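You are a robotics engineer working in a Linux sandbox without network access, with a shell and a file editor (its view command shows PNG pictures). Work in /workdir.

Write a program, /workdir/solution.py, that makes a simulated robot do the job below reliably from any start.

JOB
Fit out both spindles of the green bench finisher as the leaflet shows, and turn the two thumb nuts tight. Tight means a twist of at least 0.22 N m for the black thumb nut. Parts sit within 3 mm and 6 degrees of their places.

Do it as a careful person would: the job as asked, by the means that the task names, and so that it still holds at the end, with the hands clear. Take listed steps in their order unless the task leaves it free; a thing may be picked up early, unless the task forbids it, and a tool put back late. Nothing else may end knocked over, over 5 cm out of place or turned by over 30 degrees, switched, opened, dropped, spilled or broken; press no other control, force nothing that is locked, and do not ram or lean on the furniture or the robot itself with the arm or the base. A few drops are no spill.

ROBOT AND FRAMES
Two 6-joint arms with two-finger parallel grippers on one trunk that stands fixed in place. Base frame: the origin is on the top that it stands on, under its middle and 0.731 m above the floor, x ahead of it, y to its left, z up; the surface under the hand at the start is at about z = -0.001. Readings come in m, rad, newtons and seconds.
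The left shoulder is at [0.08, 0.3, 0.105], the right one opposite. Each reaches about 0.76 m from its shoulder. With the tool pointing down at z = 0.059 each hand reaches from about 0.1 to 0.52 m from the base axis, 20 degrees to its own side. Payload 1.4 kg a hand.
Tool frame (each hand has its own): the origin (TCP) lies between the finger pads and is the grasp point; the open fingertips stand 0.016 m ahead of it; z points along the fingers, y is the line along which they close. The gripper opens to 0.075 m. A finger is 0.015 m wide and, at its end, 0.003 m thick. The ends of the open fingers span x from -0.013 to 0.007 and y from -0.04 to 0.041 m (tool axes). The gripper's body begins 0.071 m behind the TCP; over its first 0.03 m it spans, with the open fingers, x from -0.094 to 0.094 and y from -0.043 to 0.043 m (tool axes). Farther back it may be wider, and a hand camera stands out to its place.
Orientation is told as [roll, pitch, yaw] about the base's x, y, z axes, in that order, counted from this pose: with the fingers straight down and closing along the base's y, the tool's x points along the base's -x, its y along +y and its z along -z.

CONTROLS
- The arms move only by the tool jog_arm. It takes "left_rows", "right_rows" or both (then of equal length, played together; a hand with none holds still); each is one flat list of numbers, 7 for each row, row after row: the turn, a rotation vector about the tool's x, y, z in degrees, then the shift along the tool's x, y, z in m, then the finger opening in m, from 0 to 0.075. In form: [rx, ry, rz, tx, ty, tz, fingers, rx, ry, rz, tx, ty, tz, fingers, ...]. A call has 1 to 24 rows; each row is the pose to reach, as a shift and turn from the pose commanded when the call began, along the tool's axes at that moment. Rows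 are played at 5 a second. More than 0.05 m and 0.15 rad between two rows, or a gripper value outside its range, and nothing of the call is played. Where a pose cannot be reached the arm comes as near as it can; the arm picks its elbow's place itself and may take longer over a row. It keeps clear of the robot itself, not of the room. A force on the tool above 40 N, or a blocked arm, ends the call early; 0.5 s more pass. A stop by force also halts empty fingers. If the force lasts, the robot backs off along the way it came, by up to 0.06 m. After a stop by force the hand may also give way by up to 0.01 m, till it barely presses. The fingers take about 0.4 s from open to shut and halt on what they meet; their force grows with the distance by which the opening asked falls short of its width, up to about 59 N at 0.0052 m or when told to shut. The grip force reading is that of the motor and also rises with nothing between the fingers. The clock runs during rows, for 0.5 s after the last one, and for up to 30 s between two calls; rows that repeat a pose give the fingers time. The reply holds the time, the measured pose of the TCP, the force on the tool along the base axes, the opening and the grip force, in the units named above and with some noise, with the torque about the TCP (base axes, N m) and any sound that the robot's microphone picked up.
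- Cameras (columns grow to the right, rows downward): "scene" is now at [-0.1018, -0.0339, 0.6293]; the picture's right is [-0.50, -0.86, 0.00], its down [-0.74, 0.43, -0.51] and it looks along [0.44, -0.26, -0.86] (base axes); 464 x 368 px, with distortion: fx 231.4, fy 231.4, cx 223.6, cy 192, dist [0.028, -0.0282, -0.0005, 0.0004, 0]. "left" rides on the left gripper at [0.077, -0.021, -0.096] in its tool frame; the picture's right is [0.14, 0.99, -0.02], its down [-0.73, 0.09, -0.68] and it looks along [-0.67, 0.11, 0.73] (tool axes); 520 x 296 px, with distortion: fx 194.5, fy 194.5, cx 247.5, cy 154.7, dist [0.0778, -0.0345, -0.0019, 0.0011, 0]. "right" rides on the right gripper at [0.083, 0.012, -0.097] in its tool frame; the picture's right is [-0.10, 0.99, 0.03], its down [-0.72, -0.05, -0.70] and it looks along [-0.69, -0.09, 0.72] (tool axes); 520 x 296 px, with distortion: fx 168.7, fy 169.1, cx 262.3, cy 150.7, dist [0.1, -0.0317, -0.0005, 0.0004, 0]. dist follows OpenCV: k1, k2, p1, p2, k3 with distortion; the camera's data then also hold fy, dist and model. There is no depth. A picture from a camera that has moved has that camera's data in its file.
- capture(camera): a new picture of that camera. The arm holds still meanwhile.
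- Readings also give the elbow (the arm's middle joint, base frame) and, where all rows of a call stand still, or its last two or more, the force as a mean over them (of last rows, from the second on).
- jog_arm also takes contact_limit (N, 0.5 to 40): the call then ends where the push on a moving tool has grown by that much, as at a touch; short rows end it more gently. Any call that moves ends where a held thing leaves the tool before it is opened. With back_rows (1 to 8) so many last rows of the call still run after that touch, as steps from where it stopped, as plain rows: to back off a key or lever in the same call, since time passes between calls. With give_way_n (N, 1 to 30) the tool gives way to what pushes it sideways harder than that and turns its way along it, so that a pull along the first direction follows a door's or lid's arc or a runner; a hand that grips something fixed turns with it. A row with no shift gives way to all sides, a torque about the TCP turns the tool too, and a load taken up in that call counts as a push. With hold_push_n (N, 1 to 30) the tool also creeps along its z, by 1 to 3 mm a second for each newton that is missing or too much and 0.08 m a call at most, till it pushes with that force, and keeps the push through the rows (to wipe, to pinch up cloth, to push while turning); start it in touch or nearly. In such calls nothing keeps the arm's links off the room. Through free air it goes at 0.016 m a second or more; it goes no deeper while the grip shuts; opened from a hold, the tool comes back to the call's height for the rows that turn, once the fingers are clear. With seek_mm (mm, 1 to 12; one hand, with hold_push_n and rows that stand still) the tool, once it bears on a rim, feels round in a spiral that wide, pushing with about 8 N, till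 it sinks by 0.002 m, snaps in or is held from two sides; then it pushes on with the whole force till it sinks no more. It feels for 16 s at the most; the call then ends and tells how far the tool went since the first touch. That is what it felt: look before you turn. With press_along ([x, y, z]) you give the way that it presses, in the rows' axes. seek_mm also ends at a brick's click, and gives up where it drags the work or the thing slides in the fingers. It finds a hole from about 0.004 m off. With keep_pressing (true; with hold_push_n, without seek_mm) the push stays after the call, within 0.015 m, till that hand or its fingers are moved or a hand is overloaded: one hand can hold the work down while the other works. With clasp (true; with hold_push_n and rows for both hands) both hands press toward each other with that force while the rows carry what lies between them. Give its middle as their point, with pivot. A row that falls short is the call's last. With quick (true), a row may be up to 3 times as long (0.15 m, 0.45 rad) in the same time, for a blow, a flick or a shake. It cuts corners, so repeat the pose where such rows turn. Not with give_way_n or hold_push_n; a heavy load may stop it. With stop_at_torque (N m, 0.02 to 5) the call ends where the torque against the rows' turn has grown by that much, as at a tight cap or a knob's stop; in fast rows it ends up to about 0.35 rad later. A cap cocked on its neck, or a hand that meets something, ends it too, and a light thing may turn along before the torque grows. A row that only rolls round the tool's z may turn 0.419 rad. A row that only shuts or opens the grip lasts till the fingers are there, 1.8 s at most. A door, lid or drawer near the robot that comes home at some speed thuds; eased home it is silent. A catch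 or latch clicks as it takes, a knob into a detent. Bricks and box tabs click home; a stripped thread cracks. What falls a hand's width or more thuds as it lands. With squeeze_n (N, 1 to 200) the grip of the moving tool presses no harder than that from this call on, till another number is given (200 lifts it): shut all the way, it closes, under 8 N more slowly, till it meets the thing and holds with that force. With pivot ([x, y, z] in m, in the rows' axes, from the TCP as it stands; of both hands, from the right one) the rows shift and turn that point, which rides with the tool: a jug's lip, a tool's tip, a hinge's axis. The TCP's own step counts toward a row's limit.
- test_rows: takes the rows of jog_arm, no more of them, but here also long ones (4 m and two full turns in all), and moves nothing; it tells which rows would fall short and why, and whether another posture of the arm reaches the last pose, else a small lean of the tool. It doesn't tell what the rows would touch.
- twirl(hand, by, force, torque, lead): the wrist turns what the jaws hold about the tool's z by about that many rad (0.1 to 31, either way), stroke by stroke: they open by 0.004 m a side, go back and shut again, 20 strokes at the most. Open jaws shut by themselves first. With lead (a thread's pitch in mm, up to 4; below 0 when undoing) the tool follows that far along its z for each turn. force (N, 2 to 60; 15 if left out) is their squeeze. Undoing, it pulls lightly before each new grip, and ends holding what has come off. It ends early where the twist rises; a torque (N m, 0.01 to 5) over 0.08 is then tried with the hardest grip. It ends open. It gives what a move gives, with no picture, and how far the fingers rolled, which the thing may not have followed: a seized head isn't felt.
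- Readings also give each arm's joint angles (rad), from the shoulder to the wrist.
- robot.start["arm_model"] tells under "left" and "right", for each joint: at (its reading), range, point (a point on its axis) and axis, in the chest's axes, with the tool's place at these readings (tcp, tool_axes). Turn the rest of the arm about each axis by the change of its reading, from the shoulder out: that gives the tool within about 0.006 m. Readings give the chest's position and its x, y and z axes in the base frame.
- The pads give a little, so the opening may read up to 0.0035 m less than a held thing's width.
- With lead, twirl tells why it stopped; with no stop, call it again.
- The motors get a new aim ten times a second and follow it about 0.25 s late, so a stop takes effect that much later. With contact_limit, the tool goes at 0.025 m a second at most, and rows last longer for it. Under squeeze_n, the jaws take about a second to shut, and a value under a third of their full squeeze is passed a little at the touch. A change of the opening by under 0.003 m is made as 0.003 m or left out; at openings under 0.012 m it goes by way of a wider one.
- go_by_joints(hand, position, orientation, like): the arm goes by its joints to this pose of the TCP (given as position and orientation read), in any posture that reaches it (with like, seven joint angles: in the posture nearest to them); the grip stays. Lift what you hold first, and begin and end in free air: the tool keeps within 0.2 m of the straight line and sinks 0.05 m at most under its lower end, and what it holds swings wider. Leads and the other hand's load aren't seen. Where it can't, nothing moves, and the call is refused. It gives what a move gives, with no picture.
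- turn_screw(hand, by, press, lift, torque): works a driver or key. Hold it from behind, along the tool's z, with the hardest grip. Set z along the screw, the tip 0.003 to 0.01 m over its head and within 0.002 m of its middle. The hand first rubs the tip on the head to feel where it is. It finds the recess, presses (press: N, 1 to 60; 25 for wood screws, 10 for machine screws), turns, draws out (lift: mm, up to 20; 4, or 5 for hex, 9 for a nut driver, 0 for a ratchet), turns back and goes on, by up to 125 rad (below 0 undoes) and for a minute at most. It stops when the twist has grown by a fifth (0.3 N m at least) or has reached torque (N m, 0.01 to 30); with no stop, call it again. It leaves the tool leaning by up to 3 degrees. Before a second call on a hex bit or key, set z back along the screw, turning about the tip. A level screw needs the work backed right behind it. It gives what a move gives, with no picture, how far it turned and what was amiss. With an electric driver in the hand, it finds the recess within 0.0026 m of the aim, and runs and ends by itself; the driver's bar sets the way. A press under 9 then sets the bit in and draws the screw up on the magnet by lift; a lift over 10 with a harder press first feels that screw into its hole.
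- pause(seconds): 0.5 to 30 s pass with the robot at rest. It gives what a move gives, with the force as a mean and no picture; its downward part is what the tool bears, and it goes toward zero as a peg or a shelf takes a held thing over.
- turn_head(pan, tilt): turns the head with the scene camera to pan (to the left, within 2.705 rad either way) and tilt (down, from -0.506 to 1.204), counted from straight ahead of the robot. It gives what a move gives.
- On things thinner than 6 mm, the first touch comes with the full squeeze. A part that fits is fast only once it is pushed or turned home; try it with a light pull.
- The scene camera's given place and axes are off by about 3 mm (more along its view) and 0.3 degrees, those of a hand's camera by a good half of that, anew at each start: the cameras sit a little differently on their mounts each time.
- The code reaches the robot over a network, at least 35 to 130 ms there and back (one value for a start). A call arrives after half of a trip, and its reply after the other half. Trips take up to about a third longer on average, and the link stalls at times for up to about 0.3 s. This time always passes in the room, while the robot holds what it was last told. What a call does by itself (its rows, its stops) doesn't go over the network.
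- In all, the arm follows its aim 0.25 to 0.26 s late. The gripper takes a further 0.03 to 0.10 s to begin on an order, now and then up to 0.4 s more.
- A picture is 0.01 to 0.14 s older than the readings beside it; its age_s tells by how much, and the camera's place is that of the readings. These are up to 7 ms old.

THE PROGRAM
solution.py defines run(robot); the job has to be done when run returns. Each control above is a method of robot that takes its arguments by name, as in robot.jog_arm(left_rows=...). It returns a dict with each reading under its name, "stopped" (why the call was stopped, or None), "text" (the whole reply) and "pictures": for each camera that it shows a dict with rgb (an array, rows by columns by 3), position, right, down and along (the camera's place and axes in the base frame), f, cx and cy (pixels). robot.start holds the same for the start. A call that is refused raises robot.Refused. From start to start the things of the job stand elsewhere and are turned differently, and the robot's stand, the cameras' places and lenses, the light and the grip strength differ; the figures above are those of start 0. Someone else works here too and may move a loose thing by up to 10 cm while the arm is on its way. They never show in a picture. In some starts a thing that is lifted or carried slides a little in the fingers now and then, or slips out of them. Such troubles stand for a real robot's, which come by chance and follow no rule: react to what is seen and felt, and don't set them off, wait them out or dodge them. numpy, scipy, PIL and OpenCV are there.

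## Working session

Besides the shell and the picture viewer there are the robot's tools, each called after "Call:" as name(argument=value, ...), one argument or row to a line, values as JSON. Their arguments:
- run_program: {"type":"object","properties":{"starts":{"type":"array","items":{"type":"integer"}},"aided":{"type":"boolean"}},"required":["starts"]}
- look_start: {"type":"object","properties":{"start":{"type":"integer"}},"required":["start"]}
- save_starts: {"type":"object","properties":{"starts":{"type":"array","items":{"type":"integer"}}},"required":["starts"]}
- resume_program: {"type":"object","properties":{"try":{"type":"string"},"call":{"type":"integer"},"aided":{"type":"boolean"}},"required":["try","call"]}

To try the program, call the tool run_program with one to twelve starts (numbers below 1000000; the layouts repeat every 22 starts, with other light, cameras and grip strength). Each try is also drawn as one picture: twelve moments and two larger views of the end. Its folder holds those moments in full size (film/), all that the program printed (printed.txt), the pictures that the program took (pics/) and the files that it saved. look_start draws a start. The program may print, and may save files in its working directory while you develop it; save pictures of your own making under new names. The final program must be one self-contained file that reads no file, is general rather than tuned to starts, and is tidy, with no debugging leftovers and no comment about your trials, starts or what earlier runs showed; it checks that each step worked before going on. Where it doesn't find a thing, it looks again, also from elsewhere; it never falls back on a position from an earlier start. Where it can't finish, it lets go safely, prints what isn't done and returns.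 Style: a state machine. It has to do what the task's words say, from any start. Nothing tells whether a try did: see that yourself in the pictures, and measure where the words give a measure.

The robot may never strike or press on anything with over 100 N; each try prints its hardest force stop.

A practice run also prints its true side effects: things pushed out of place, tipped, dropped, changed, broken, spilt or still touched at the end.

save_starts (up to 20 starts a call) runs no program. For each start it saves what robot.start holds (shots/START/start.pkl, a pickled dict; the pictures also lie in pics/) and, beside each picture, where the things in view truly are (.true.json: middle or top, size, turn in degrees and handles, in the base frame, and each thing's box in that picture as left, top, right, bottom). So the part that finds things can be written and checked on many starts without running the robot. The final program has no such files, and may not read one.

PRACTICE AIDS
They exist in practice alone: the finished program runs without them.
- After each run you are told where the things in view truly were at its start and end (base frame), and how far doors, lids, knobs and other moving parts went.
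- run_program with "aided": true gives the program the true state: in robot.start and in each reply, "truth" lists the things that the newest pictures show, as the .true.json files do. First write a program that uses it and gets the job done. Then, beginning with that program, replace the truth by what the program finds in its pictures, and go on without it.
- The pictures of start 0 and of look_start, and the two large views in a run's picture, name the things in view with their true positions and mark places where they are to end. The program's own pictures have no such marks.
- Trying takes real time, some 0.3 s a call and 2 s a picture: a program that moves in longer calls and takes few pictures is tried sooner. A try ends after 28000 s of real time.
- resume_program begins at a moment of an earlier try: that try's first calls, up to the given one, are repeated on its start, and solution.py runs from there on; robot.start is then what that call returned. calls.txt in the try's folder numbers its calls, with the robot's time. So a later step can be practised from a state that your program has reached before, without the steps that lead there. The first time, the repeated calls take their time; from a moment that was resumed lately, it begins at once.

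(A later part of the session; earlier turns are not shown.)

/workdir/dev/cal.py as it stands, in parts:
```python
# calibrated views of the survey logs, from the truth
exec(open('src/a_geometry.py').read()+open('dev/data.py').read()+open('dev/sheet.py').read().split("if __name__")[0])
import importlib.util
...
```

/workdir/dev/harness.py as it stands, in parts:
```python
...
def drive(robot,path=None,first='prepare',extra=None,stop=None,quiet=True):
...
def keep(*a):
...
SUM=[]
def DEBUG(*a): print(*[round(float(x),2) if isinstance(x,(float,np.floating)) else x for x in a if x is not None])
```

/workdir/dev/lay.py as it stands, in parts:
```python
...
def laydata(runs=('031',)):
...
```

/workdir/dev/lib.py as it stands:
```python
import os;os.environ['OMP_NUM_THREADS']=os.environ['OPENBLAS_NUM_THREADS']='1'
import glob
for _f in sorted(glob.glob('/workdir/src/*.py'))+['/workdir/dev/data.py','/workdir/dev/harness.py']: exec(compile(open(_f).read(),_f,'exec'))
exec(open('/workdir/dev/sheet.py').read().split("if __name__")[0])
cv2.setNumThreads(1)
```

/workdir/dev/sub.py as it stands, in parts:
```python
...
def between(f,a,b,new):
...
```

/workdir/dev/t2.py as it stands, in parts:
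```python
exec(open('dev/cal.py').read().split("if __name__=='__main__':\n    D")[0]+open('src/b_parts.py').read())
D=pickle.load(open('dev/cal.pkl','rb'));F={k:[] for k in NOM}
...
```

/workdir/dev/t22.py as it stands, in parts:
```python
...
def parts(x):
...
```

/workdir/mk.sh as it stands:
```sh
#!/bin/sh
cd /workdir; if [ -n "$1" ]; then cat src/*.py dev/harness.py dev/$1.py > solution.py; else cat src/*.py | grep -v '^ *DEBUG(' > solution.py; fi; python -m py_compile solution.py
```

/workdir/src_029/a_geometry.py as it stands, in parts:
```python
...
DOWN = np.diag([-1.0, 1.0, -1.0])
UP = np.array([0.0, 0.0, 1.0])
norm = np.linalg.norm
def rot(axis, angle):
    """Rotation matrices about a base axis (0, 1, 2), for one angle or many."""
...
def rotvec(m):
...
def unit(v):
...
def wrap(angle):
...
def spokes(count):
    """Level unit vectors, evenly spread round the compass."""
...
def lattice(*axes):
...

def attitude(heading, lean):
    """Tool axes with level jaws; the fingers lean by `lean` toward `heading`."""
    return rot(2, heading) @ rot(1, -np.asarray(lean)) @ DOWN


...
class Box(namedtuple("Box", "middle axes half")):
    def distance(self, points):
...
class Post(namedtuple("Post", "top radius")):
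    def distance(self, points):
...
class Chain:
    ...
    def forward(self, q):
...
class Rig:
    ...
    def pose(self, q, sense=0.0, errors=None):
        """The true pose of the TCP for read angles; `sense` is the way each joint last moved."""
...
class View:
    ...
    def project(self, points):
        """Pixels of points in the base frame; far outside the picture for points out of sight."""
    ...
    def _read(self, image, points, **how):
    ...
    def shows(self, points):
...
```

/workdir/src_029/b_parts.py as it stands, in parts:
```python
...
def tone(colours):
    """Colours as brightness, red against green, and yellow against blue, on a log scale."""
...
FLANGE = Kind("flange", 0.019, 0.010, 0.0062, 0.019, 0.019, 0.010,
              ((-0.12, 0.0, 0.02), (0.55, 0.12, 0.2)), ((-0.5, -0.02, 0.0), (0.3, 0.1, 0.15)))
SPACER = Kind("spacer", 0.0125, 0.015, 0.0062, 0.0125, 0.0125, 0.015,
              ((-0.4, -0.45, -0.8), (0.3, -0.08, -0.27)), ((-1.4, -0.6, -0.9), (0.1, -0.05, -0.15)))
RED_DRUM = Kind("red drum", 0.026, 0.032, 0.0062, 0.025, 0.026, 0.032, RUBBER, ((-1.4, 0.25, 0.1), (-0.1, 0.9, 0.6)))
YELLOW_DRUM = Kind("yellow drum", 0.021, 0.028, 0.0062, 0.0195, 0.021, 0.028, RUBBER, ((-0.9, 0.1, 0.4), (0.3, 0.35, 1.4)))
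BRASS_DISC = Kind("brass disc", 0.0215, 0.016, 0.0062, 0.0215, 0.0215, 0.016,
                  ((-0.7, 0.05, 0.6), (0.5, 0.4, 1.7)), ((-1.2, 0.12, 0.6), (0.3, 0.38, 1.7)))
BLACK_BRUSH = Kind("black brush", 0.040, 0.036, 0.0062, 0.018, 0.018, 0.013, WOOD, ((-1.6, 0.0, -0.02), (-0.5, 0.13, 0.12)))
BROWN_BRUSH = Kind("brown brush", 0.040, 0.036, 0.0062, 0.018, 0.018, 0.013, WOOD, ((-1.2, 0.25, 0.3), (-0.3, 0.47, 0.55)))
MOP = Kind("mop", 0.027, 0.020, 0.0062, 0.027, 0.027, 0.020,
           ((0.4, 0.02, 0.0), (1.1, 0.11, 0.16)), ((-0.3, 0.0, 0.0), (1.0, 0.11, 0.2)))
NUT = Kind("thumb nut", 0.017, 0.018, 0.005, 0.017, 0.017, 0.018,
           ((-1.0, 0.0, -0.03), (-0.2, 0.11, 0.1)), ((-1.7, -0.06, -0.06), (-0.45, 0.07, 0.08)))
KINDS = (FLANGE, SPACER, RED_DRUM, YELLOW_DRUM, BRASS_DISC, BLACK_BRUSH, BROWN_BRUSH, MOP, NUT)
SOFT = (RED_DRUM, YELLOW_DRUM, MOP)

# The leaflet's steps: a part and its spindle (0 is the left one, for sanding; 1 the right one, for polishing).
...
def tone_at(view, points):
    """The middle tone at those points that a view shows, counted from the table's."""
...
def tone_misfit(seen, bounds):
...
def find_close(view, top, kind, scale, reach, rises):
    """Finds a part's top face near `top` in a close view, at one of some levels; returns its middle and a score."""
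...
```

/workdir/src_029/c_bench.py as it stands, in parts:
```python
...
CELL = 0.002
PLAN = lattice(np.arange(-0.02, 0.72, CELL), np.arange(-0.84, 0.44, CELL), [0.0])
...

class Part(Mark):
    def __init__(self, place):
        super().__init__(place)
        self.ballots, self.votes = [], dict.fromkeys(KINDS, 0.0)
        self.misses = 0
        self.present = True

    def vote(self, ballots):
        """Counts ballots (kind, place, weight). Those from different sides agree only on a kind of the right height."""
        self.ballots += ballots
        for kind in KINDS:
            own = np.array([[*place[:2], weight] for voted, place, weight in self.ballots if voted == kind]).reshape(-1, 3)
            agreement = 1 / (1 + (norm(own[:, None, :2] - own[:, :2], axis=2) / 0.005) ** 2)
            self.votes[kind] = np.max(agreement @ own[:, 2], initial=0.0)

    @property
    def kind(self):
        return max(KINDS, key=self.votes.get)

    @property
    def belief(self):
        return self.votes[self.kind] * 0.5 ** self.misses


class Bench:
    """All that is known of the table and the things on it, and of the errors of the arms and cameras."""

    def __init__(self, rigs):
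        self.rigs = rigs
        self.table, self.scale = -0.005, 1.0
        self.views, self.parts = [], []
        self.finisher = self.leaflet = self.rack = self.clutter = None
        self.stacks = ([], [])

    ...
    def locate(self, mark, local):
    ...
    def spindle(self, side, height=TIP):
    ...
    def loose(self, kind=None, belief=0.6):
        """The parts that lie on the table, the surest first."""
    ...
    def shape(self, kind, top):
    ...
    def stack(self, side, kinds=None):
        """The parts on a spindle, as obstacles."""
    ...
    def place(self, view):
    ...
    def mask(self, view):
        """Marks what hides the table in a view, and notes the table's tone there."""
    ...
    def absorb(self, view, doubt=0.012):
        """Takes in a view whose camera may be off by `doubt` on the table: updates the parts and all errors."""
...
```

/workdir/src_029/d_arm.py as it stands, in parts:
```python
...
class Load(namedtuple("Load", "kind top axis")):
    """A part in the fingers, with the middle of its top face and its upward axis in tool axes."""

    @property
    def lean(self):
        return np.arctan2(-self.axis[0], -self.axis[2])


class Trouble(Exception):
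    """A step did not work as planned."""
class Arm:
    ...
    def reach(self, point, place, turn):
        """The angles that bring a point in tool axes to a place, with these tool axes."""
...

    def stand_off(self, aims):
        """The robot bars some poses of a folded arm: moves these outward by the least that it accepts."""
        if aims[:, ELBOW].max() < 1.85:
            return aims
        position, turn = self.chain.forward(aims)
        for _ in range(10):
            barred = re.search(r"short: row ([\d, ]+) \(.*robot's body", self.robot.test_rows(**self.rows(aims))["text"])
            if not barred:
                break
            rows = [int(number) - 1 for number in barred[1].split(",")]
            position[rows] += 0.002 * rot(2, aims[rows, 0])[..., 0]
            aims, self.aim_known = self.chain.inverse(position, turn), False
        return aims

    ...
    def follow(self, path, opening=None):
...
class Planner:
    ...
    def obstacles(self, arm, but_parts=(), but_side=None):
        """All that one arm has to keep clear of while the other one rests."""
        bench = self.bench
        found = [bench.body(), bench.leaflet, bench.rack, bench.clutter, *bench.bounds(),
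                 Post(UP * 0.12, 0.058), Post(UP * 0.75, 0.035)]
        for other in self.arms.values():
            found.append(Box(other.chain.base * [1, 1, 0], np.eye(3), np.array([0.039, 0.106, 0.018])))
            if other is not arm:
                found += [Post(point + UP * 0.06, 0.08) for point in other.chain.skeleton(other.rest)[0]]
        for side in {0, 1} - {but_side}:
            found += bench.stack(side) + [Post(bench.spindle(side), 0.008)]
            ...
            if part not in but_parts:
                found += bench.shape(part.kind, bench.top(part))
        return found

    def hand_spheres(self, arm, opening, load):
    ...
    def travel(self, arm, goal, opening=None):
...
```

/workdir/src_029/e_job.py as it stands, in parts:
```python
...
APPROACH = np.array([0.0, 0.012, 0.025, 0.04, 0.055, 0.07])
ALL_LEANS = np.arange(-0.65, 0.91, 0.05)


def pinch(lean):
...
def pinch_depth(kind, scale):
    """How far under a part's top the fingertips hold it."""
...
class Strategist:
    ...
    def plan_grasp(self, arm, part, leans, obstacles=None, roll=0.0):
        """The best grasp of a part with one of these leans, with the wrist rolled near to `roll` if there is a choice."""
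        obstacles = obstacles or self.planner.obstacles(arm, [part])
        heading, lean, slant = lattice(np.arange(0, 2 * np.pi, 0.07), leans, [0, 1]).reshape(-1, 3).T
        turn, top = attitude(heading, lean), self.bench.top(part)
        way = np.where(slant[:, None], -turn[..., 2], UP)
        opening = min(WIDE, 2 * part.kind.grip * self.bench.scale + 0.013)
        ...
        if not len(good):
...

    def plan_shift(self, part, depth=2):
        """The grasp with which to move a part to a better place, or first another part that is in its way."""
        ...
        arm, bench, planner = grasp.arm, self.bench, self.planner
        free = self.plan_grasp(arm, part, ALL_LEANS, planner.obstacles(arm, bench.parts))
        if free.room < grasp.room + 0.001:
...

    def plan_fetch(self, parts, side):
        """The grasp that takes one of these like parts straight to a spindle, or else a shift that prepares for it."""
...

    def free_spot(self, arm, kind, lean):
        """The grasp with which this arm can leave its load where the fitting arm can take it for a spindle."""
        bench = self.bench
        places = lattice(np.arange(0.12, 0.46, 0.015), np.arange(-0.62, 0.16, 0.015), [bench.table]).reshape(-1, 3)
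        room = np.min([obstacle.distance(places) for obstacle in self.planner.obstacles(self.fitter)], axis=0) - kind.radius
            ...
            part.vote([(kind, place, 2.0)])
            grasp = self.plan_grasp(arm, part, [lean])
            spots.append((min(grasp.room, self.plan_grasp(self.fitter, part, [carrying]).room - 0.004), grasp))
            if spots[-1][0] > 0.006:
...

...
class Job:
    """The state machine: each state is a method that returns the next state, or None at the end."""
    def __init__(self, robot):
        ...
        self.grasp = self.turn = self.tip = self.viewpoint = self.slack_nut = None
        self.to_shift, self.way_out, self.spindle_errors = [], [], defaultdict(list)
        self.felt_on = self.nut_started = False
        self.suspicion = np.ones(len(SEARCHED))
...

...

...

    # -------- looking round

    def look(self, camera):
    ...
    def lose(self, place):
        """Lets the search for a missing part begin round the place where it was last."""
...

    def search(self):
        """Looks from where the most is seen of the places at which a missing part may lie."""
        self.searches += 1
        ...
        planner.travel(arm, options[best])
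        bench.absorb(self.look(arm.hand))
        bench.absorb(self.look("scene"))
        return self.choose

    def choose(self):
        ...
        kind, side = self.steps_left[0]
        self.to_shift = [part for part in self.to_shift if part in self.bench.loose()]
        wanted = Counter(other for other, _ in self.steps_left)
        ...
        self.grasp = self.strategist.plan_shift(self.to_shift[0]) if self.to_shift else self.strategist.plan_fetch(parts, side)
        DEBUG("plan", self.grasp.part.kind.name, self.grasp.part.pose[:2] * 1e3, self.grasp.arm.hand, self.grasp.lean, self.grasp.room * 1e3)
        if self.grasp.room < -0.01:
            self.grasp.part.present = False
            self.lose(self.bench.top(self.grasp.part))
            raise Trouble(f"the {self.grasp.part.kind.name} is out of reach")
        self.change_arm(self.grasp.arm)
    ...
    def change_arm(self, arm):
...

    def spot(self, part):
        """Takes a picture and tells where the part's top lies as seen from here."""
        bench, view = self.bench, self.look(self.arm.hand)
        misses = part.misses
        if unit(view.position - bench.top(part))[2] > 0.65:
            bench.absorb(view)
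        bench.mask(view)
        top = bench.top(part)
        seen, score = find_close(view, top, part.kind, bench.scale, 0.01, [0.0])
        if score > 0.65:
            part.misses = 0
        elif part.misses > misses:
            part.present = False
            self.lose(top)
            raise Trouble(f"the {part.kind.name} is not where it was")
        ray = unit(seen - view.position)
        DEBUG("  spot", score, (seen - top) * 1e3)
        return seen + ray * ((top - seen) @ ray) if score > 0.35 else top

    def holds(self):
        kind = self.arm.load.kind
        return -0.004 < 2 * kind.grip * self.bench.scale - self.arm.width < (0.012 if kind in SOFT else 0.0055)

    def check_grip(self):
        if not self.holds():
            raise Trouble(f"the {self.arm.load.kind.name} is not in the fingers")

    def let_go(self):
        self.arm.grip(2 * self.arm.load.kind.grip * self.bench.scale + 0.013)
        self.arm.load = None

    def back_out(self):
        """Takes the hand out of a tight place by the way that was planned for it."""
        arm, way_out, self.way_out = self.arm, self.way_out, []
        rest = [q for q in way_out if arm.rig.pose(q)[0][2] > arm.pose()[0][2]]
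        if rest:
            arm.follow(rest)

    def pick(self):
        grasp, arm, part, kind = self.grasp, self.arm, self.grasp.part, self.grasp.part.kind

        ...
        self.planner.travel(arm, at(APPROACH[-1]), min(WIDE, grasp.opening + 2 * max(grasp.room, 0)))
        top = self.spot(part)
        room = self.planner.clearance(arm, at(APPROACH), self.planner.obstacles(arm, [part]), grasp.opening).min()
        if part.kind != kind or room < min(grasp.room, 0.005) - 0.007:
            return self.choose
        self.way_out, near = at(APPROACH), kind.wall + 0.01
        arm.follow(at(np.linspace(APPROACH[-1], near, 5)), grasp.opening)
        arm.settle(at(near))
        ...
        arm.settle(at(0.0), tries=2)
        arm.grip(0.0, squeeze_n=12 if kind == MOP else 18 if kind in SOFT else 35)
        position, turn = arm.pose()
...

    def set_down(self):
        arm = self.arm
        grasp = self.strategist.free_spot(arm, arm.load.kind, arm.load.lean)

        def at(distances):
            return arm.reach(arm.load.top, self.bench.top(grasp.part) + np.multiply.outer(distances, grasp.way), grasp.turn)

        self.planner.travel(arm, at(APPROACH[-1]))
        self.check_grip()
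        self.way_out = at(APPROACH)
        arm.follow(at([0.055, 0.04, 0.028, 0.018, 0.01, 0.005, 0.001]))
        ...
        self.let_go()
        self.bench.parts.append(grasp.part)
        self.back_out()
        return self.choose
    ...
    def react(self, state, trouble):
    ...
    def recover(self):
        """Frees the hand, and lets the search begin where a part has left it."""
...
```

```bash
cd /workdir && cat > /tmp/ed.py <<'EOF'
import sys;sys.path.insert(0,'dev');from sub import *
import re
s=open('src/a_geometry.py').read().replace('_read(','read(');open('src/a_geometry.py','w').write(s)
sub('a','''def attitude(heading, lean):
    """Tool axes with level jaws; the fingers lean by `lean` toward `heading`."""
    return rot(2, heading) @ rot(1, -np.asarray(lean)) @ DOWN
''','''def attitude(heading, lean, bank=0.0):
    """Tool axes: the fingers lean by `lean` toward `heading`, and the jaws are off level by `bank`."""
    return rot(2, heading) @ rot(0, bank) @ rot(1, -np.asarray(lean)) @ DOWN
''')
sub('b','''SOFT = (RED_DRUM, YELLOW_DRUM, MOP)
''','''SOFT_SQUEEZE = {RED_DRUM.name: 18, YELLOW_DRUM.name: 18, MOP.name: 12}

# The width and the tone of the tread that shows from above when a dropped part stays on its rim.
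TREADS = {FLANGE: (0.010, (0.25, 0.04, 0.07)), SPACER: (0.015, (-0.2, -0.3, -0.55)), NUT: (0.012, (-0.7, 0.05, 0.05)),
          RED_DRUM: (0.032, (-0.25, 0.85, 0.4)), YELLOW_DRUM: (0.028, (-0.2, 0.25, 1.25)),
          BRASS_DISC: (0.016, (-0.7, 0.3, 1.05)), MOP: (0.020, (0.6, 0.07, 0.12)),
          BLACK_BRUSH: (0.014, (-1.1, 0.06, 0.05)), BROWN_BRUSH: (0.014, (-0.75, 0.33, 0.33))}
''')
open('src/b_parts.py','a').write('''def tread_outline(view, centres, yaws, kind, scale, share=1.0):
    """Points round the treads of parts on their rims, whose axes point toward `yaws`: six for each side."""
    square = spokes(24) @ rot(2, 7 * np.pi / 24 - np.pi / 12)
    across, along, _ = share * square.T / np.abs(square).max(axis=1)
    local = np.column_stack([across * kind.radius, np.sqrt(1 - across ** 2) * kind.radius, along * TREADS[kind][0] / 2])
    axes = rot(2, yaws)[..., 0]
    aside = unit(np.cross(axes, view.position - centres))
    return centres[..., None, :] + scale * local @ np.stack([aside, np.cross(aside, axes), axes], axis=-2)


def find_on_rim(view, grid, usable, kind, scale):
    """Where on a level grid a part of this kind most likely stands on its rim: a score, its middle and its yaw."""
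    tread = np.array(TREADS[kind][1])
    like = cv2.GaussianBlur((tone(view.rgb) - view.table_tone) @ unit(tread), (0, 0), 0.6)
    slope = np.dstack(np.gradient(like)[::-1])
    slope *= view.free[..., None] / np.hypot(norm(slope, axis=2, keepdims=True), 0.06 * norm(tread) + 0.015)
    plan = view.read(like, grid + UP * 0.7 * kind.radius, interpolation=cv2.INTER_LINEAR, borderMode=cv2.BORDER_REPLICATE)
    blob = -ndimage.gaussian_laplace(plan, 0.4 * np.sqrt(kind.radius * TREADS[kind][0]) / norm(grid[1, 0] - grid[0, 0]))
    peaks = (blob == ndimage.maximum_filter(blob, 7)) & usable & view.shows(grid) & (unit(view.position - grid)[..., 2] > 0.6)
    trials = lattice(*[np.arange(-0.009, 0.0091, 0.0012)] * 2, np.arange(0, np.pi, 0.13)).reshape(-1, 3)
    found = [(0.0, grid[0, 0], 0.0)]
    for peak in grid[peaks][np.argsort(-blob[peaks])[:12]]:
        outlines = tread_outline(view, peak + trials * [1, 1, 0], trials[:, 2], kind, scale)
        pixels = view.project(outlines)
        run = unit(np.roll(pixels, 1, axis=1) - np.roll(pixels, -1, axis=1)) @ [1, -1j]
        rise = view.read(slope, outlines, interpolation=cv2.INTER_LINEAR) @ [1, 1j] * run
        sides = np.maximum(rise.imag - 0.5 * np.abs(rise.real), -0.2).reshape(-1, 4, 6).mean(axis=2)
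        fit = 0.7 * sides.mean(axis=1) + 0.3 * sides.min(axis=1)
        centre, yaw = peak + trials[fit.argmax()] * [1, 1, 0], trials[fit.argmax(), 2]
        seen = tone_at(view, tread_outline(view, centre, yaw, kind, scale, 0.5))
        found.append((fit.max() * np.exp(-0.5 * tone_misfit(seen, tread + np.outer([-1, 1], [0.25, 0.05, 0.1]))), centre, yaw))
    return max(found, key=lambda one: one[0])


''')
sub('b','rot(2, 7 * np.pi / 24 - np.pi / 12)','rot(2, 5 * np.pi / 24)')
sub('c','''class Part(Mark):
    def __init__(self, place):''','''class Part(Mark):
    """A part that lies on its face."""

    headings, bank = np.arange(0, 2 * np.pi, 0.07), 0.0

    def __init__(self, place):''')
sub('c','''class Bench:
''','''class Fallen(Mark):
    """A part on its rim, with its axis toward its yaw, or tipped from there by `bank` on the open lower finger.

    Its `kind` has the sizes that it shows to fingers which take it by its faces; `flat` is its true kind.
    """

    def __init__(self, flat, place, yaw=0.0, bank=0.0):
        super().__init__(place, yaw)
        self.flat, self.bank, self.present = flat, bank, True
        depth = flat.radius - flat.grip / 2
        height = depth + (2 * flat.radius - depth) * np.cos(bank) + (flat.height / 2 + 0.006) * np.sin(bank)
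        self.kind = flat._replace(radius=np.hypot(flat.radius, flat.height / 2), height=height,
                                  grip=flat.height / 2, wall=2 * depth)

    @property
    def headings(self):
        return Part.headings if self.bank else self.pose[2] + np.array([-np.pi, np.pi]) / 2


class Bench:
''')
sub('c','self.views, self.parts = [], []','self.views, self.parts, self.fallen = [], [], []')
sub('d','''                found += bench.shape(part.kind, bench.top(part))
        return found
''','''                found += bench.shape(part.kind, bench.top(part))
        return found + [Post(bench.top(part), part.kind.radius) for part in bench.fallen if part.present and part not in but_parts]
''')
sub('d','''        position, turn = self.chain.forward(aims)
        pieces = np.maximum(norm(np.diff(position, axis=0), axis=1) / 0.046,
                            norm(rotvec(turn[1:] @ turn[:-1].transpose(0, 2, 1)), axis=1) / 0.14).astype(int) + 2
        aims = np.vstack([np.linspace(a, b, count)[1:] for a, b, count in zip(aims, aims[1:], pieces)])
        for first in range(0, len(aims), 24):
''','''        aims = self.in_short_steps(aims)[1:]
        for first in range(0, len(aims), 24):
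''')
sub('d','''    def stand_off(self, aims):''','''    def in_short_steps(self, aims):
        """The same way, with no step longer than a row may be."""
        position, turn = self.chain.forward(aims)
        cuts = np.maximum(norm(np.diff(position, axis=0), axis=1) / 0.046,
                          norm(rotvec(turn[1:] @ turn[:-1].transpose(0, 2, 1)), axis=1) / 0.14).astype(int)
        pieces = [np.linspace(a, b, count + 2)[1:] for a, b, count in zip(aims, aims[1:], cuts)]
        return self.in_short_steps(np.vstack([aims[0], *pieces])) if cuts.any() else aims

    def stand_off(self, aims):''')
sub('e','''lattice(np.arange(0, 2 * np.pi, 0.07), leans, [0, 1]).reshape(-1, 3).T
        turn, top = attitude(heading, lean), self.bench.top(part)
        way = np.where(slant[:, None], -turn[..., 2], UP)''','''lattice(part.headings, leans, [0, 1]).reshape(-1, 3).T
        turn, top = attitude(heading, lean, part.bank), self.bench.top(part)
        way = np.where(slant[:, None] + part.bank, -turn[..., 2], UP)''')
sub('e','ALL_LEANS = np.arange(-0.65, 0.91, 0.05)\n','ALL_LEANS = np.arange(-0.65, 0.91, 0.05)\nTOPPLING_BANK = 0.95\n')
sub('e','free = self.plan_grasp(arm, part, ALL_LEANS, planner.obstacles(arm, bench.parts))','free = self.plan_grasp(arm, part, ALL_LEANS, planner.obstacles(arm, [part, *bench.parts]))')
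sub('e','''    def free_spot(self, arm, kind, lean):
        """The grasp with which this arm can leave its load where the fitting arm can take it for a spindle."""
        bench = self.bench
''','''    def free_spot(self, arm, held):
        """The grasp with which this arm can leave its load on its face, where the fitting arm can take it for a spindle."""
        bench, on_rim = self.bench, isinstance(held, Fallen)
        kind = held.flat if on_rim else held.kind
''')
sub('e','''            grasp = self.plan_grasp(arm, part, [lean])
''','''            grasp = (self.plan_grasp(arm, Fallen(kind, place, bank=TOPPLING_BANK), [0.0]) if on_rim
                     else self.plan_grasp(arm, part, [arm.load.lean]))
''')
sub('e','''        self.to_shift, self.way_out, self.spindle_errors = [], [], defaultdict(list)
''','''        self.to_shift, self.ruled_out, self.way_out, self.spindle_errors = [], [], [], defaultdict(list)
''')
sub('e','''    # -------- looking round
''','''    @property
    def missing(self):
        return Counter(kind for kind, _ in self.steps_left) - Counter(part.kind for part in self.bench.loose())

    # -------- looking round
''')
sub('e','''    def search(self):
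''','''    def dismiss(self, part):
        """Gives up a part that is not to be had where it seemed to be."""
        part.present = False
        if isinstance(part, Fallen):
            self.ruled_out.append(part)
        else:
            self.lose(self.bench.top(part))

    def look_for_fallen(self, view, kind):
        """Notes the likeliest free place in a view at which a missing part stands on its rim."""
        bench = self.bench
        taken = self.planner.obstacles(self.arm) + [Post(self.arm.chain.base, 0.07)]
        taken += [Post(bench.top(part), 0.01) for part in self.ruled_out if part.flat == kind]
        free = np.min([obstacle.distance(PLAN + UP * bench.table) for obstacle in taken], axis=0) > 0.005
        score, centre, yaw = find_on_rim(view, PLAN + UP * (bench.table + kind.radius * bench.scale),
                                         free & (PLAN[..., 0] > 0.03) & (PLAN[..., 1] < 0.3), kind, bench.scale)
        DEBUG("  rim?", kind.name, score, centre * 1e3, np.degrees(yaw), keep('rim', view, kind, centre, yaw, score, bench.table, bench.scale))
        if score > 0.38:
            bench.fallen.append(Fallen(kind, centre, yaw))

    def search(self):
''')
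sub('e','''        bench.absorb(self.look(arm.hand))
        bench.absorb(self.look("scene"))
        return self.choose
''','''        view = self.look(arm.hand)
        bench.absorb(view)
        bench.absorb(self.look("scene"))
        bench.mask(view)
        for kind in self.missing:
            self.look_for_fallen(view, kind)
        return self.choose
''')
between('e','''        self.to_shift = [part for part in self.to_shift if''','''        DEBUG("plan"''','''        parts = self.bench.loose(kind)[:sum(other == kind for other, _ in self.steps_left)]
        first = [part for part in self.bench.fallen if part.present] + [p for p in self.to_shift if p in self.bench.loose()]
        if not first and (not parts or self.searches < 3 and self.missing):
            return self.search
        self.grasp = self.strategist.plan_shift(first[0]) if first else self.strategist.plan_fetch(parts, side)
''')
sub('e','''            self.grasp.part.present = False
            self.lose(self.bench.top(self.grasp.part))
''','''            self.dismiss(self.grasp.part)
''')
between('e','''    def spot(self, part):''','''    def check_grip''','''    def spot(self, part):
        """Takes a picture and tells where the part's top lies as seen from here."""
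        bench, view = self.bench, self.look(self.arm.hand)
        misses = part.misses
        if unit(view.position - bench.top(part))[2] > 0.65:
            bench.absorb(view)
        bench.mask(view)
        top = bench.top(part)
        seen, score = find_close(view, top, part.kind, bench.scale, 0.01, [0.0])
        DEBUG("  spot", score, (seen - top) * 1e3, self.rim_near(view, part.kind, top)[0])
        if score > 0.65:
            part.misses = 0
        elif part.misses > misses or score < 0.4 and self.rim_near(view, part.kind, top)[0] > 0.6:
            self.dismiss(part)
            raise Trouble(f"the {part.kind.name} does not lie where it seemed to")
        ray = unit(seen - view.position)
        return seen + ray * ((top - seen) @ ray) if score > 0.35 else top

    def rim_near(self, view, kind, place):
        bench, offsets = self.bench, lattice(*[np.arange(-0.07, 0.07, CELL)] * 2, [0.0])
        grid = offsets + [*place[:2], bench.table + kind.radius * bench.scale]
        return find_on_rim(view, grid, norm(offsets, axis=2) < 0.025, kind, bench.scale)

    def spot_fallen(self, part):
        """Takes a picture, checks that the part stands on its rim, and tells where its top lies as seen from here."""
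        view = self.look(self.arm.hand)
        self.bench.mask(view)
        score, centre, yaw = self.rim_near(view, part.flat, part.pose)
        DEBUG("  rim", part.flat.name, score, centre * 1e3, np.degrees(yaw), keep('rimspot', view, part.flat, centre, yaw, score, self.bench.table, self.bench.scale))
        if score > 0.4:
            part.pose = np.array([*centre[:2], yaw])
        else:
            self.dismiss(part)
        return self.bench.top(part)

    def holds(self):
        kind = self.arm.load.kind
        return -0.004 < 2 * kind.grip * self.bench.scale - self.arm.width < (0.012 if kind.name in SOFT_SQUEEZE else 0.0055)

''')
sub('e','''        top = self.spot(part)
''','''        top = self.spot_fallen(part) if isinstance(part, Fallen) else self.spot(part)
''')
sub('e','''        if part.kind != kind or room < min(grasp.room, 0.005) - 0.007:
''','''        askew = norm(rot(2, part.headings)[..., 1] - grasp.turn[:, 1], axis=1).min() > 0.2
        if not part.present or part.kind != kind or askew or room < min(grasp.room, 0.005) - 0.007:
''')
sub('e','''near, 5)), grasp.opening)''','''near, 5)), grasp.opening + np.clip(room - 0.0065, 0, 0.01))''')
sub('e','squeeze_n=12 if kind == MOP else 18 if kind in SOFT else 35','squeeze_n=SOFT_SQUEEZE.get(kind.name, 35)')
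between('e','''    def set_down(self):''','''        self.planner.travel(arm, at(APPROACH[-1]))''','''    def set_down(self):
        """Leaves the load at a free place. One that is held by its faces topples there, and is then looked for."""
        arm, load = self.arm, self.arm.load
        grasp = self.strategist.free_spot(arm, self.grasp.part)
        top, depth = self.bench.top(grasp.part), pinch_depth(load.kind, self.bench.scale)

        def at(distances):
            return arm.reach(load.top - load.axis * depth, top - UP * depth + np.multiply.outer(distances, grasp.way), grasp.turn)

''')
sub('e','''        self.bench.parts.append(grasp.part)
''','''        if isinstance(grasp.part, Fallen):
            self.lose(top)
        else:
            self.bench.parts.append(grasp.part)
''')
EOF
python /tmp/ed.py && tail -c 300 src/a_geometry.py | cat -A | tail -4; grep -n -B4 'def tread_outline' src/b_parts.py; ./mk.sh full; grep -h -B6 'stopped in' runs/031_*/out.txt | head -30; grep -h -i 'force stop' runs/031_*/*.txt | head
```

```text
        return self.read(self.rgb, points, interpolation=cv2.INTER_CUBIC,$
                          borderMode=cv2.BORDER_REPLICATE).astype(np.float32)$
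$
$
164-            verdicts[kind] = (hole ** 0.35 * face ** 0.65 * tone_match(view, top, kind, scale), top)
165-    return verdicts
166-
167-
168:def tread_outline(view, centres, yaws, kind, scale, share=1.0):
```

```bash
cd /workdir && python - <<'EOF'
import sys;sys.path.insert(0,'dev');from sub import *
sub('a','''                          borderMode=cv2.BORDER_REPLICATE).astype''','''                         borderMode=cv2.BORDER_REPLICATE).astype''')
EOF
cat > dev/t47.py <<'EOF'
exec(open('dev/lay.py').read())
import types
D=laydata();R=defaultdict(list);F=defaultdict(list);t0=time.time()
for run,v,T,table,scale,known in D[::2]:
    job=types.SimpleNamespace(bench=types.SimpleNamespace(table=table,scale=scale))
    for kind,c,tilt,yaw in T:
        if v.shows(c+spokes(8)*kind.radius).all() and unit(v.position-c)[2]>.8:
            s,cc,y=Job.rim_near(job,v,kind,c)
            (R if 60<tilt<120 else F)[kind.name].append([s*100,norm((cc-c)[:2])*1e3,np.degrees(abs(wrap(2*(y-yaw))/2))])
for k in KINDS:
    r=np.array(R[k.name] or [[0,0,0]]);f=np.array(F[k.name]);print(k.name,len(r),np.percentile(r[:,0],[0,25,50,100]).round(),'yaw',np.percentile(r[:,2],[50,80,100]).round(),'flat',len(f),np.percentile(f[:,0],[50,90,100]).round())
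print(time.time()-t0)
EOF
python dev/t47.py
cat > dev/x_rim.py <<'EOF'
def truths(job,kind,since=0):
    return [t for _,_,r,_ in job.robot.log[since:] for t in r.get('truth',[]) if kind.name.split()[-1] in t['name'] and kind.name.split()[0] in t['name']]
def extra(job,robot):
    rng=np.random.default_rng(int(abs(job.bench.finisher.pose[0])*1e6));S=job.strategist;arm=S.fitter;bench=job.bench
    parts=bench.loose()[:15];rng.shuffle(parts);job.to_shift=[];done=0
    for n,part in enumerate(parts):
        kind=part.kind
        if done>=6 or job.missing: break
        if not part.present: continue
        job.change_arm(arm)
        g=S.plan_grasp(arm,part,[-0.55,-0.6])
        if g.room<.005: continue
        job.grasp=g
        try:
            if job.pick()==job.choose: continue
            places=lattice(np.arange(.12,.55,.02),np.arange(-.62,.16,.02),[bench.table]).reshape(-1,3);rng.shuffle(places)
            room=np.min([o.distance(places) for o in job.planner.obstacles(arm)],axis=0)
            for place in places[room>kind.radius+.02][:40]:
                p=Part(place);p.vote([(kind,place,2.)]);p.headings=rng.uniform(0,7,12);spot=S.plan_grasp(arm,p,[0.8])
                if spot.room>.006: break
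            else: job.set_down();continue
            mid=arm.load.top-arm.load.axis*kind.height*bench.scale/2
            place=bench.locate(spot.part,UP*kind.radius)
            at=lambda d: arm.reach(mid,place+np.multiply.outer(d,UP),spot.turn)
            job.planner.travel(arm,at(.06));arm.follow(at([.04,.02,.01,.003]));job.way_out=at(APPROACH);job.let_go();job.back_out()
        except (Trouble,robot.Refused) as e:
            SUM.append('!inj '+str(e)[:30]);state=job.recover()
        else: job.lose(place+rng.normal(0,.05,3));state=job.choose
        done+=1;job.picks=0;since=len(robot.log);seq='';print('\nINJ',kind.name,robot.n,place*1e3)
        while state and len(seq)<60 and not(state==job.choose and not job.missing) and state!=job.leave:
            robot.tag=state.__name__
            if state==job.choose and not any(f.present for f in bench.fallen):
                if job.searches>8: break
                state=job.search
            seq+={'choose':'','set_down':'D'}.get(state.__name__,state.__name__[0])
            try: state=state()
            except (Trouble,ValueError,robot.Refused) as t:
                if isinstance(t,ValueError): traceback.print_exc(file=sys.stdout)
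                seq+=f'({robot.n} {str(t)[:50]})';state=job.react(state,t)
        T=truths(job,kind,since);tl=[]
        for t in T:
            key=(tuple(np.round(np.array(t['centre'])*1e3).astype(int).tolist()),t['tilt'],t['yaw'])
            if key not in tl: tl.append(key)
        print('TRUTH',[k for k in tl if k[1]>10])
        SUM.append(f"{kind.name} {seq}{' LOST' if job.missing else ''}")
def run(robot): drive(robot,stop=lambda job:job.arm.surveyed,extra=extra)
EOF
./mk.sh x_rim
```

```text
flange 32 [12. 26. 40. 81.] yaw [ 6. 13. 73.] flat 77 [26. 44. 51.]
spacer 31 [ 0. 51. 62. 87.] yaw [ 5. 14. 90.] flat 61 [30. 63. 71.]
red drum 2 [86. 86. 86. 87.] yaw [4. 4. 4.] flat 32 [0. 0. 0.]
yellow drum 4 [70. 73. 77. 81.] yaw [2. 3. 4.] flat 26 [0. 0. 0.]
brass disc 12 [23. 48. 55. 64.] yaw [ 3.  4. 43.] flat 15 [25. 49. 50.]
black brush 1 [0. 0. 0. 0.] yaw [0. 0. 0.] flat 18 [33. 42. 44.]
brown brush 1 [0. 0. 0. 0.] yaw [0. 0. 0.] flat 13 [34. 42. 43.]
mop 9 [33. 68. 74. 90.] yaw [ 2.  4. 12.] flat 9 [20. 50. 53.]
thumb nut 19 [33. 46. 55. 68.] yaw [26. 48. 63.] flat 44 [45. 51. 57.]
25.778560161590576
```

Call:
run_program(
  starts=[3001,3002,3003,3004],
  aided=true,
)

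```text
start 3001: the program ran to its end; ended at 435 s after 187 calls; force stops 0; side effects: none; picture: runs/032_start3001/film.png
truly, at the start (base frame, m): steel flange middle [0.189, -0.186, 0.003], turned -1.0 degrees; red sanding drum middle [0.243, -0.114, 0.013], turned -77.0 degrees; yellow sanding drum middle [0.164, -0.049, 0.011], turned -152.0 degrees; blue spacer middle [0.486, -0.478, 0.005], turned 72.0 degrees; brass burnishing disc middle [0.48, -0.13, 0.006], turned -95.0 degrees; steel flange middle [0.204, -0.456, 0.003], turned -111.0 degrees; steel flange middle [0.254, -0.18, 0.003], turned -151.0 degrees; black round brush middle [0.304, -0.536, 0.015], turned -70.0 degrees; white felt mop middle [0.613, -0.611, 0.008], turned 81.0 degrees; blue spacer middle [0.113, -0.458, 0.005], turned -124.0 degrees; brown round brush middle [0.278, -0.324, 0.015], turned -46.0 degrees; steel flange middle [0.562, -0.042, 0.003], turned -143.0 degrees; black thumb nut middle [0.424, -0.15, 0.007], turned -101.0 degrees; black thumb nut middle [0.461, -0.027, 0.007], turned 109.0 degrees; pink heel cup middle [0.472, 0.266, 0.024], turned 1.0 degrees; pink buckle strap middle [0.478, 0.183, 0.03], turned 1.0 degrees
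truly, at the end (base frame, m): 
left; 15; None; spacer spDspss; thumb nut spspssspss(179 the thumb nut is out of reach)rs(187 the thumb nut is out of reach) LOST

start 3002: the program ran to its end; ended at 373 s after 191 calls; force stops 0; side effects: none; picture: runs/032_start3002/film.png
truly, at the start (base frame, m): steel flange middle [0.504, -0.36, -0.001], turned 178.0 degrees; red sanding drum middle [0.451, 0.004, 0.01], turned 140.0 degrees; blue spacer middle [0.212, -0.513, 0.002], turned -62.0 degrees; yellow sanding drum middle [0.484, -0.471, 0.008], turned 152.0 degrees; blue spacer middle [0.068, -0.155, 0.002], turned 113.0 degrees; brass burnishing disc middle [0.147, -0.359, 0.002], turned -21.0 degrees; steel flange middle [0.294, -0.187, -0.001], turned 31.0 degrees; steel flange middle [0.255, -0.142, -0.001], turned -15.0 degrees; black round brush middle [0.295, -0.367, 0.012], turned 106.0 degrees; white felt mop middle [0.305, -0.26, 0.004], turned 73.0 degrees; blue spacer middle [0.247, 0.028, 0.002], turned -132.0 degrees; brown round brush middle [0.362, -0.491, 0.012], turned -52.0 degrees; black thumb nut middle [0.634, -0.549, 0.003], turned 108.0 degrees; black thumb nut middle [0.432, -0.11, 0.003], turned 45.0 degrees; pink heel cup middle [0.432, 0.323, 0.019], turned 5.0 degrees; pink buckle strap middle [0.444, 0.243, 0.024], turned 5.0 degrees
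truly, at the end (base frame, m): steel flange middle [0.504, -0.36, -0.001], turned 178.0 degrees; red sanding drum middle [0.451, 0.004, 0.01], turned 140.0 degrees; blue spacer middle [0.415, -0.569, 0.005], turned 82.0 degrees; yellow sanding drum middle [0.484, -0.471, 0.008], turned 152.0 degrees; blue spacer middle [0.068, -0.155, 0.002], turned 113.0 degrees; brass burnishing disc middle [0.324, -0.012, 0.002], turned -154.0 degrees; steel flange middle [0.294, -0.187, -0.001], turned 31.0 degrees; steel flange middle [0.255, -0.142, -0.001], turned -15.0 degrees; black round brush middle [0.295, -0.367, 0.012], turned 106.0 degrees; white felt mop middle [0.305, -0.26, 0.004], turned 73.0 degrees; blue spacer middle [0.247, 0.028, 0.002], turned -132.0 degrees; brown round brush middle [0.362, -0.491, 0.012], turned -52.0 degrees; black thumb nut middle [0.634, -0.549, 0.003], turned 108.0 degrees; black thumb nut middle [0.432, -0.11, 0.003], turned 45.0 degrees; right black outsole middle [0.283, 0.332, 0.013], turned 23.0 degrees; right cork midsole middle [0.31, 0.232, 0.0], turned -2.0 degrees
left; 15; None; brass disc spDs; spacer spssssssss LOST

start 3003: the program ran to its end; ended at 570 s after 287 calls; force stops 0; side effects: none; picture: runs/032_start3003/film.png
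truly, at the start (base frame, m): steel flange middle [0.335, -0.111, -0.004], turned 174.0 degrees; red sanding drum middle [0.474, -0.252, 0.007], turned 145.0 degrees; blue spacer middle [0.449, 0.015, -0.002], turned 111.0 degrees; yellow sanding drum middle [0.154, 0.016, 0.005], turned 89.0 degrees; blue spacer middle [0.134, -0.531, -0.002], turned 121.0 degrees; brass burnishing disc middle [0.301, -0.355, -0.001], turned 160.0 degrees; steel flange middle [0.271, -0.539, -0.004], turned -2.0 degrees; steel flange middle [0.273, -0.056, -0.004], turned 44.0 degrees; black round brush middle [0.159, -0.4, 0.009], turned 50.0 degrees; white felt mop middle [0.574, 0.013, 0.001], turned 67.0 degrees; blue spacer middle [0.122, -0.142, -0.002], turned 168.0 degrees; brown round brush middle [0.375, -0.487, 0.009], turned 177.0 degrees; steel flange middle [0.498, -0.442, -0.004], turned -139.0 degrees; black thumb nut middle [0.369, -0.052, 0.0], turned 4.0 degrees; black thumb nut middle [0.601, -0.52, 0.0], turned 38.0 degrees; pink heel cup middle [0.439, 0.317, 0.016], turned 3.0 degrees
truly, at the end (base frame, m): steel flange middle [0.21, 0.116, 0.01], turned -63.0 degrees; red sanding drum middle [0.474, -0.252, 0.007], turned 145.0 degrees; blue spacer middle [0.449, 0.015, -0.002], turned 111.0 degrees; yellow sanding drum middle [0.124, 0.079, 0.005], turned -160.0 degrees; blue spacer middle [0.134, -0.531, -0.002], turned 121.0 degrees; brass burnishing disc middle [0.301, -0.355, -0.001], turned 160.0 degrees; steel flange middle [0.271, -0.539, -0.004], turned -2.0 degrees; steel flange middle [0.273, -0.056, -0.004], turned 44.0 degrees; black round brush middle [0.159, -0.4, 0.009], turned 50.0 degrees; white felt mop middle [0.574, 0.013,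 0.001], turned 67.0 degrees; blue spacer middle [0.186, -0.069, -0.002], turned -164.0 degrees; brown round brush middle [0.375, -0.487, 0.009], turned 177.0 degrees; steel flange middle [0.498, -0.442, -0.004], turned -139.0 degrees; black thumb nut middle [0.266, -0.164, 0.0], turned 30.0 degrees; right black outsole middle [0.261, 0.333, 0.009], turned -16.0 degrees; right cork midsole middle [0.272, 0.225, -0.003], turned -3.0 degrees
left; 15; None; spacer spDs; thumb nut sppDs(133 no free way for the arm)rsss; yellow drum sspDs; flange ssssssssps LOST

start 3004: the program ran to its end; ended at 658 s after 361 calls; force stops 0; side effects: none; picture: runs/032_start3004/film.png
truly, at the start (base frame, m): steel flange middle [0.557, 0.162, -0.002], turned 156.0 degrees; red sanding drum middle [0.196, -0.332, 0.01], turned -97.0 degrees; blue spacer middle [0.451, -0.198, 0.001], turned 143.0 degrees; yellow sanding drum middle [0.217, -0.063, 0.008], turned 85.0 degrees; blue spacer middle [0.231, 0.069, 0.001], turned -157.0 degrees; brass burnishing disc middle [0.431, 0.165, 0.002], turned -34.0 degrees; steel flange middle [0.587, 0.086, -0.002], turned 129.0 degrees; steel flange middle [0.414, -0.341, -0.002], turned -101.0 degrees; black round brush middle [0.491, -0.482, 0.012], turned 169.0 degrees; white felt mop middle [0.393, 0.012, 0.004], turned -161.0 degrees; blue spacer middle [0.265, -0.337, 0.001], turned 58.0 degrees; brown round brush middle [0.254, -0.194, 0.012], turned -133.0 degrees; steel flange middle [0.096, -0.137, -0.002], turned -78.0 degrees; black thumb nut middle [0.297, 0.174, 0.003], turned -57.0 degrees; black thumb nut middle [0.28, -0.448, 0.003], turned -1.0 degrees; pink buckle strap middle [0.499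, 0.325, 0.025], turned -6.0 degrees
truly, at the end (base frame, m): steel flange middle [0.557, 0.162, -0.002], turned 156.0 degrees; red sanding drum middle [0.196, -0.332, 0.01], turned -97.0 degrees; yellow sanding drum middle [0.252, -0.023, 0.008], turned -145.0 degrees; blue spacer middle [0.21, 0.073, 0.001], turned 170.0 degrees; brass burnishing disc middle [0.431, 0.165, 0.002], turned -34.0 degrees; steel flange middle [0.587, 0.086, -0.002], turned 129.0 degrees; black round brush middle [0.491, -0.482, 0.012], turned 169.0 degrees; white felt mop middle [0.214, -0.15, 0.021], turned 83.0 degrees; blue spacer middle [0.266, -0.341, 0.001], turned 58.0 degrees; brown round brush middle [0.254, -0.281, 0.012], turned 21.0 degrees; steel flange middle [0.096, -0.137, -0.002], turned -78.0 degrees; black thumb nut middle [0.297, 0.174, 0.003], turned -57.0 degrees; black thumb nut middle [0.165, -0.076, 0.003], turned -55.0 degrees; right cork midsole middle [0.339, 0.334, 0.0], turned -6.0 degrees; right black outsole middle [0.349, 0.431, 0.011], turned -6.0 degrees; right cream footbed middle [0.329, 0.236, -0.002], turned -6.0 degrees
left; 15; None; brown brush ss; flange sppDs; yellow drum sppDspDspDs; thumb nut sss(267 the thumb nut is out of reach)rsppDs; spacer spDs; mop
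```

```bash
cd /workdir && for s in 3001 3002 3004; do echo == $s; sed -n '/INJ/,$p' runs/032_start$s/out.txt | cut -c1-200; done
```

```text
== 3001
INJ spacer 62 [200.  100.    7.9]
  rim? spacer 0.81 [203.8  90.2   7.8] 104.28
plan spacer [203.8  90.2] right 0.3 22.67
  rim spacer 0.68 [202.   91.6   7.8] 104.28
  grip 13.3 13.9 [-0.8 -0.  -2.6]
  rim? spacer 0.72 [210.6  67.4   8. ] 59.59
plan spacer [210.6  67.4] right -0.05 30.0
  rim spacer 0.04 [212.  68.   8.] 52.14
  rim? spacer 0.0 [431.   49.4   8. ] 44.69
TRUTH [((201, 91, 9), 90, -163.0), ((201, 91, 9), 90, -165.0), ((183, 86, 74), 90, -167.0), ((183, 31, 52), 136, -116.0), ((184, 33, 54), 137, -116.0), ((186, 23, 56), 145, -119.0), ((186, 23, 57), 14
  spot 0.83 [ 0.1  0.  -0. ] 0.46
  grip 30.0 31.47 [-0.7 -0.3 -2.1]

INJ thumb nut 124 [ 340.  -620.    12.7]
  rim? thumb nut 0.45 [ 333.8 -605.8   12.7] 37.24
plan thumb nut [ 333.8 -605.8] right 0.65 22.25
  rim thumb nut 0.0 [ 263.8 -675.8   12.7] 0.0
  rim? thumb nut 0.47 [ 187.  -681.    12.7] 141.52
plan thumb nut [ 187. -681.] right -0.5 -9.82
  rim thumb nut 0.03 [ 196.8 -675.2   12.7] 89.38
  rim? thumb nut 0.36 [ 203.  -224.6   12.6] 111.73
  rim? thumb nut 0.28 [303.4 273.4  12.6] 7.45
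  rim? thumb nut 0.42 [ 625.4 -580.6   12.8] 59.59
plan thumb nut [ 625.4 -580.6] right 0.8 -3.48
  rim thumb nut 0.2 [ 609.6 -569.6   12.8] 74.48
  rim? thumb nut 0.38 [ 319.4 -307.    12.8] 7.45
  rim? thumb nut 0.39 [ 63.8 -17.4  12.9] 134.07
plan thumb nut [ 63.8 -17.4] left -0.55 -12.7
Trouble in choose: the thumb nut is out of reach
  rim? thumb nut 0.38 [ 705.  -128.2   12.9] 0.0
plan thumb nut [ 705.  -128.2] right -1000.0
Trouble in choose: the thumb nut is out of reach
TRUTH []
== 3002
INJ brass disc 67 [300.    0.   17.3]
  rim? brass disc 0.77 [308.6  -4.6  17.3] 96.83
plan brass disc [308.6  -4.6] right 0.0 30.0
  rim brass disc 0.6 [308.4  -5.2  17.3] 89.38
  grip 15.2 15.56 [-0.2  1.  -1.2]
TRUTH [((311, -3, 14), 90, -175.0), ((311, -4, 14), 90, -173.0), ((310, -5, 76), 89, -176.0), ((309, -6, 76), 89, -176.0), ((288, -35, 44), 119, -160.0), ((289, -34, 45), 120, -160.0), ((277, -52, 47)
  spot 0.86 [0.1 0.1 0. ] 0.0
  grip 21.7 24.28 [ 0.9 -3.2  1.6]

INJ spacer 134 [ 420.  -560.     8.7]
  rim? spacer 0.78 [ 411.4 -568.2    8.8] 0.0
plan spacer [ 411.4 -568.2] right 0.65 21.04
  rim spacer 0.0 [ 341.4 -638.2    8.8] 0.0
  rim? spacer 0.0 [  81.8 -179.4    9.2] 7.45
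  rim? spacer 0.06 [  79.  -161.     9.2] 29.79
  rim? spacer 0.0 [259.   83.4   9.3] 126.62
  rim? spacer 0.0 [ 312.2 -213.8    9.3] 163.87
  rim? spacer 0.0 [ 337.  -256.6    9.4] 14.9
  rim? spacer 0.02 [  75.4 -169.     9.4] 29.79
  rim? spacer 0.0 [261.  151.8   9.4] 89.38
  rim? spacer 0.04 [ 525.8 -407.4    9.4] 163.87
TRUTH [((415, -569, 5), 90, 82.0)]
== 3004
INJ brown brush 57 [ 240.  -240.    35.7]
  rim? brown brush 0.13 [257.  -73.   35.8] 148.97
TRUTH []
  spot 0.93 [-0.7 -0.1 -0. ] 0.21
  grip 38.0 39.08 [ 0.5  1.5 -0.3]

INJ flange 87 [ 420.  -380.    14.8]
  rim? flange 0.47 [ 419.8 -380.2   14.8] 29.79
plan flange [ 419.8 -380.2] right 0.0 30.0
  rim flange 0.49 [ 424.4 -386.8   14.8] 44.69
plan flange [ 424.4 -386.8] right 0.2 22.57
  rim flange 0.53 [ 424.2 -385.4   14.8] 52.14
  grip 10.0 10.28 [-0.2 -1.3 -0.3]
TRUTH [((425, -386, 12), 90, -39.0), ((423, -388, 12), 89, -43.0), ((420, -387, 74), 89, -41.0), ((362, -376, 45), 135, -146.0), ((363, -376, 46), 135, -147.0), ((357, -375, 49), 143, -149.0), ((412, 
  spot 0.94 [-0. -0. -0.] 0.0
  grip 39.0 43.19 [-1.3 -1.5 -2.6]

INJ yellow drum 132 [440.   80.   16.8]
  rim? yellow drum 0.86 [441.   75.   16.9] 7.45
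plan yellow drum [441.  75.] right 0.5 30.0
  rim yellow drum 0.44 [440.8  90.8  16.9] 14.9
plan yellow drum [440.8  90.8] right -0.45 12.9
  rim yellow drum 0.8 [442.6  77.8  16.9] 7.45
  grip 26.8 28.8 [ 1.  -0.1 -0.8]
  rim? yellow drum 0.9 [263.4   0.2  17. ] 59.59
plan yellow drum [263.4   0.2] right 0.0 30.0
  rim yellow drum 0.83 [264.4   1.2  17. ] 59.59
  grip 26.8 28.8 [ 0.1  0.3 -1.4]
  rim? yellow drum 0.9 [257.4   7.4  17.1] 52.14
plan yellow drum [257.4   7.4] right 0.0 30.0
  rim yellow drum 0.83 [256.    7.6  17.1] 59.59
  grip 26.9 28.8 [ 1.7 -0.3  0.5]
TRUTH [((444, 78, 15), 90, -81.0), ((444, 78, 14), 90, -81.0), ((442, 78, 14), 90, -75.0), ((439, 76, 86), 90, -74.0), ((280, 34, 74), 117, -80.0), ((281, 34, 74), 117, -80.0), ((220, -64, 62), 144, -
  spot 0.88 [ 0.2 -0.5  0. ] 0.43
  grip 33.8 34.96 [-0.8  0.6  0.1]

INJ thumb nut 242 [ 140.  -100.    12.9]
  rim? thumb nut 0.36 [ 117.4 -117.4   12.9] 22.35
  rim? thumb nut 0.35 [ 118.2 -128.6   12.9] 178.76
  rim? thumb nut 0.4 [ 57.8 -28.6  12.9] 126.62
plan thumb nut [ 57.8 -28.6] left -0.5 -15.08
Trouble in choose: the thumb nut is out of reach
  rim? thumb nut 0.42 [ 143.4 -105.    12.9] 111.73
plan thumb nut [ 143.4 -105. ] right 0.0 30.0
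  rim thumb nut 0.52 [ 142.8 -104.    12.9] 134.07
plan thumb nut [ 142.8 -104. ] right 0.5 21.14
  rim thumb nut 0.47 [ 143.8 -107.    12.9] 134.07
  grip 17.8 18.5 [-0.  -0.2 -1.3]
TRUTH [((142, -103, 11), 90, 46.0), ((146, -108, 10), 87, 54.0), ((146, -109, 80), 88, 52.0), ((146, -110, 80), 88, 53.0), ((150, -128, 55), 142, -51.0), ((161, -74, 13), 141, -51.0), ((162, -74, 13),
  spot 0.87 [ 0.5 -0.1  0. ] 0.41
  grip 24.6 25.7 [ 0.6 -0.5  1.4]

INJ spacer 314 [220.  100.    8.3]
  rim? spacer 0.63 [218.6  91.4   8.3] 178.76
plan spacer [218.6  91.4] right 0.05 30.0
  rim spacer 0.84 [216.   90.4   8.3] 7.45
  grip 14.9 15.42 [4.2 0.3 0.5]
TRUTH [((216, 93, 5), 90, -88.0), ((223, 94, 6), 91, -90.0), ((220, 92, 76), 90, -92.0), ((252, 42, 49), 36, 172.0), ((207, 73, 7), 35, 171.0), ((204, 76, 7), 35, 171.0), ((206, 74, 4), 19, 167.0)]
  spot 0.96 [ 0.1  0.  -0. ] 0.25
  grip 49.5 55.5 [ 1.9 -1.7 -0.8]

INJ mop 361 [ 220.  -140.    23.2]
TRUTH []
```

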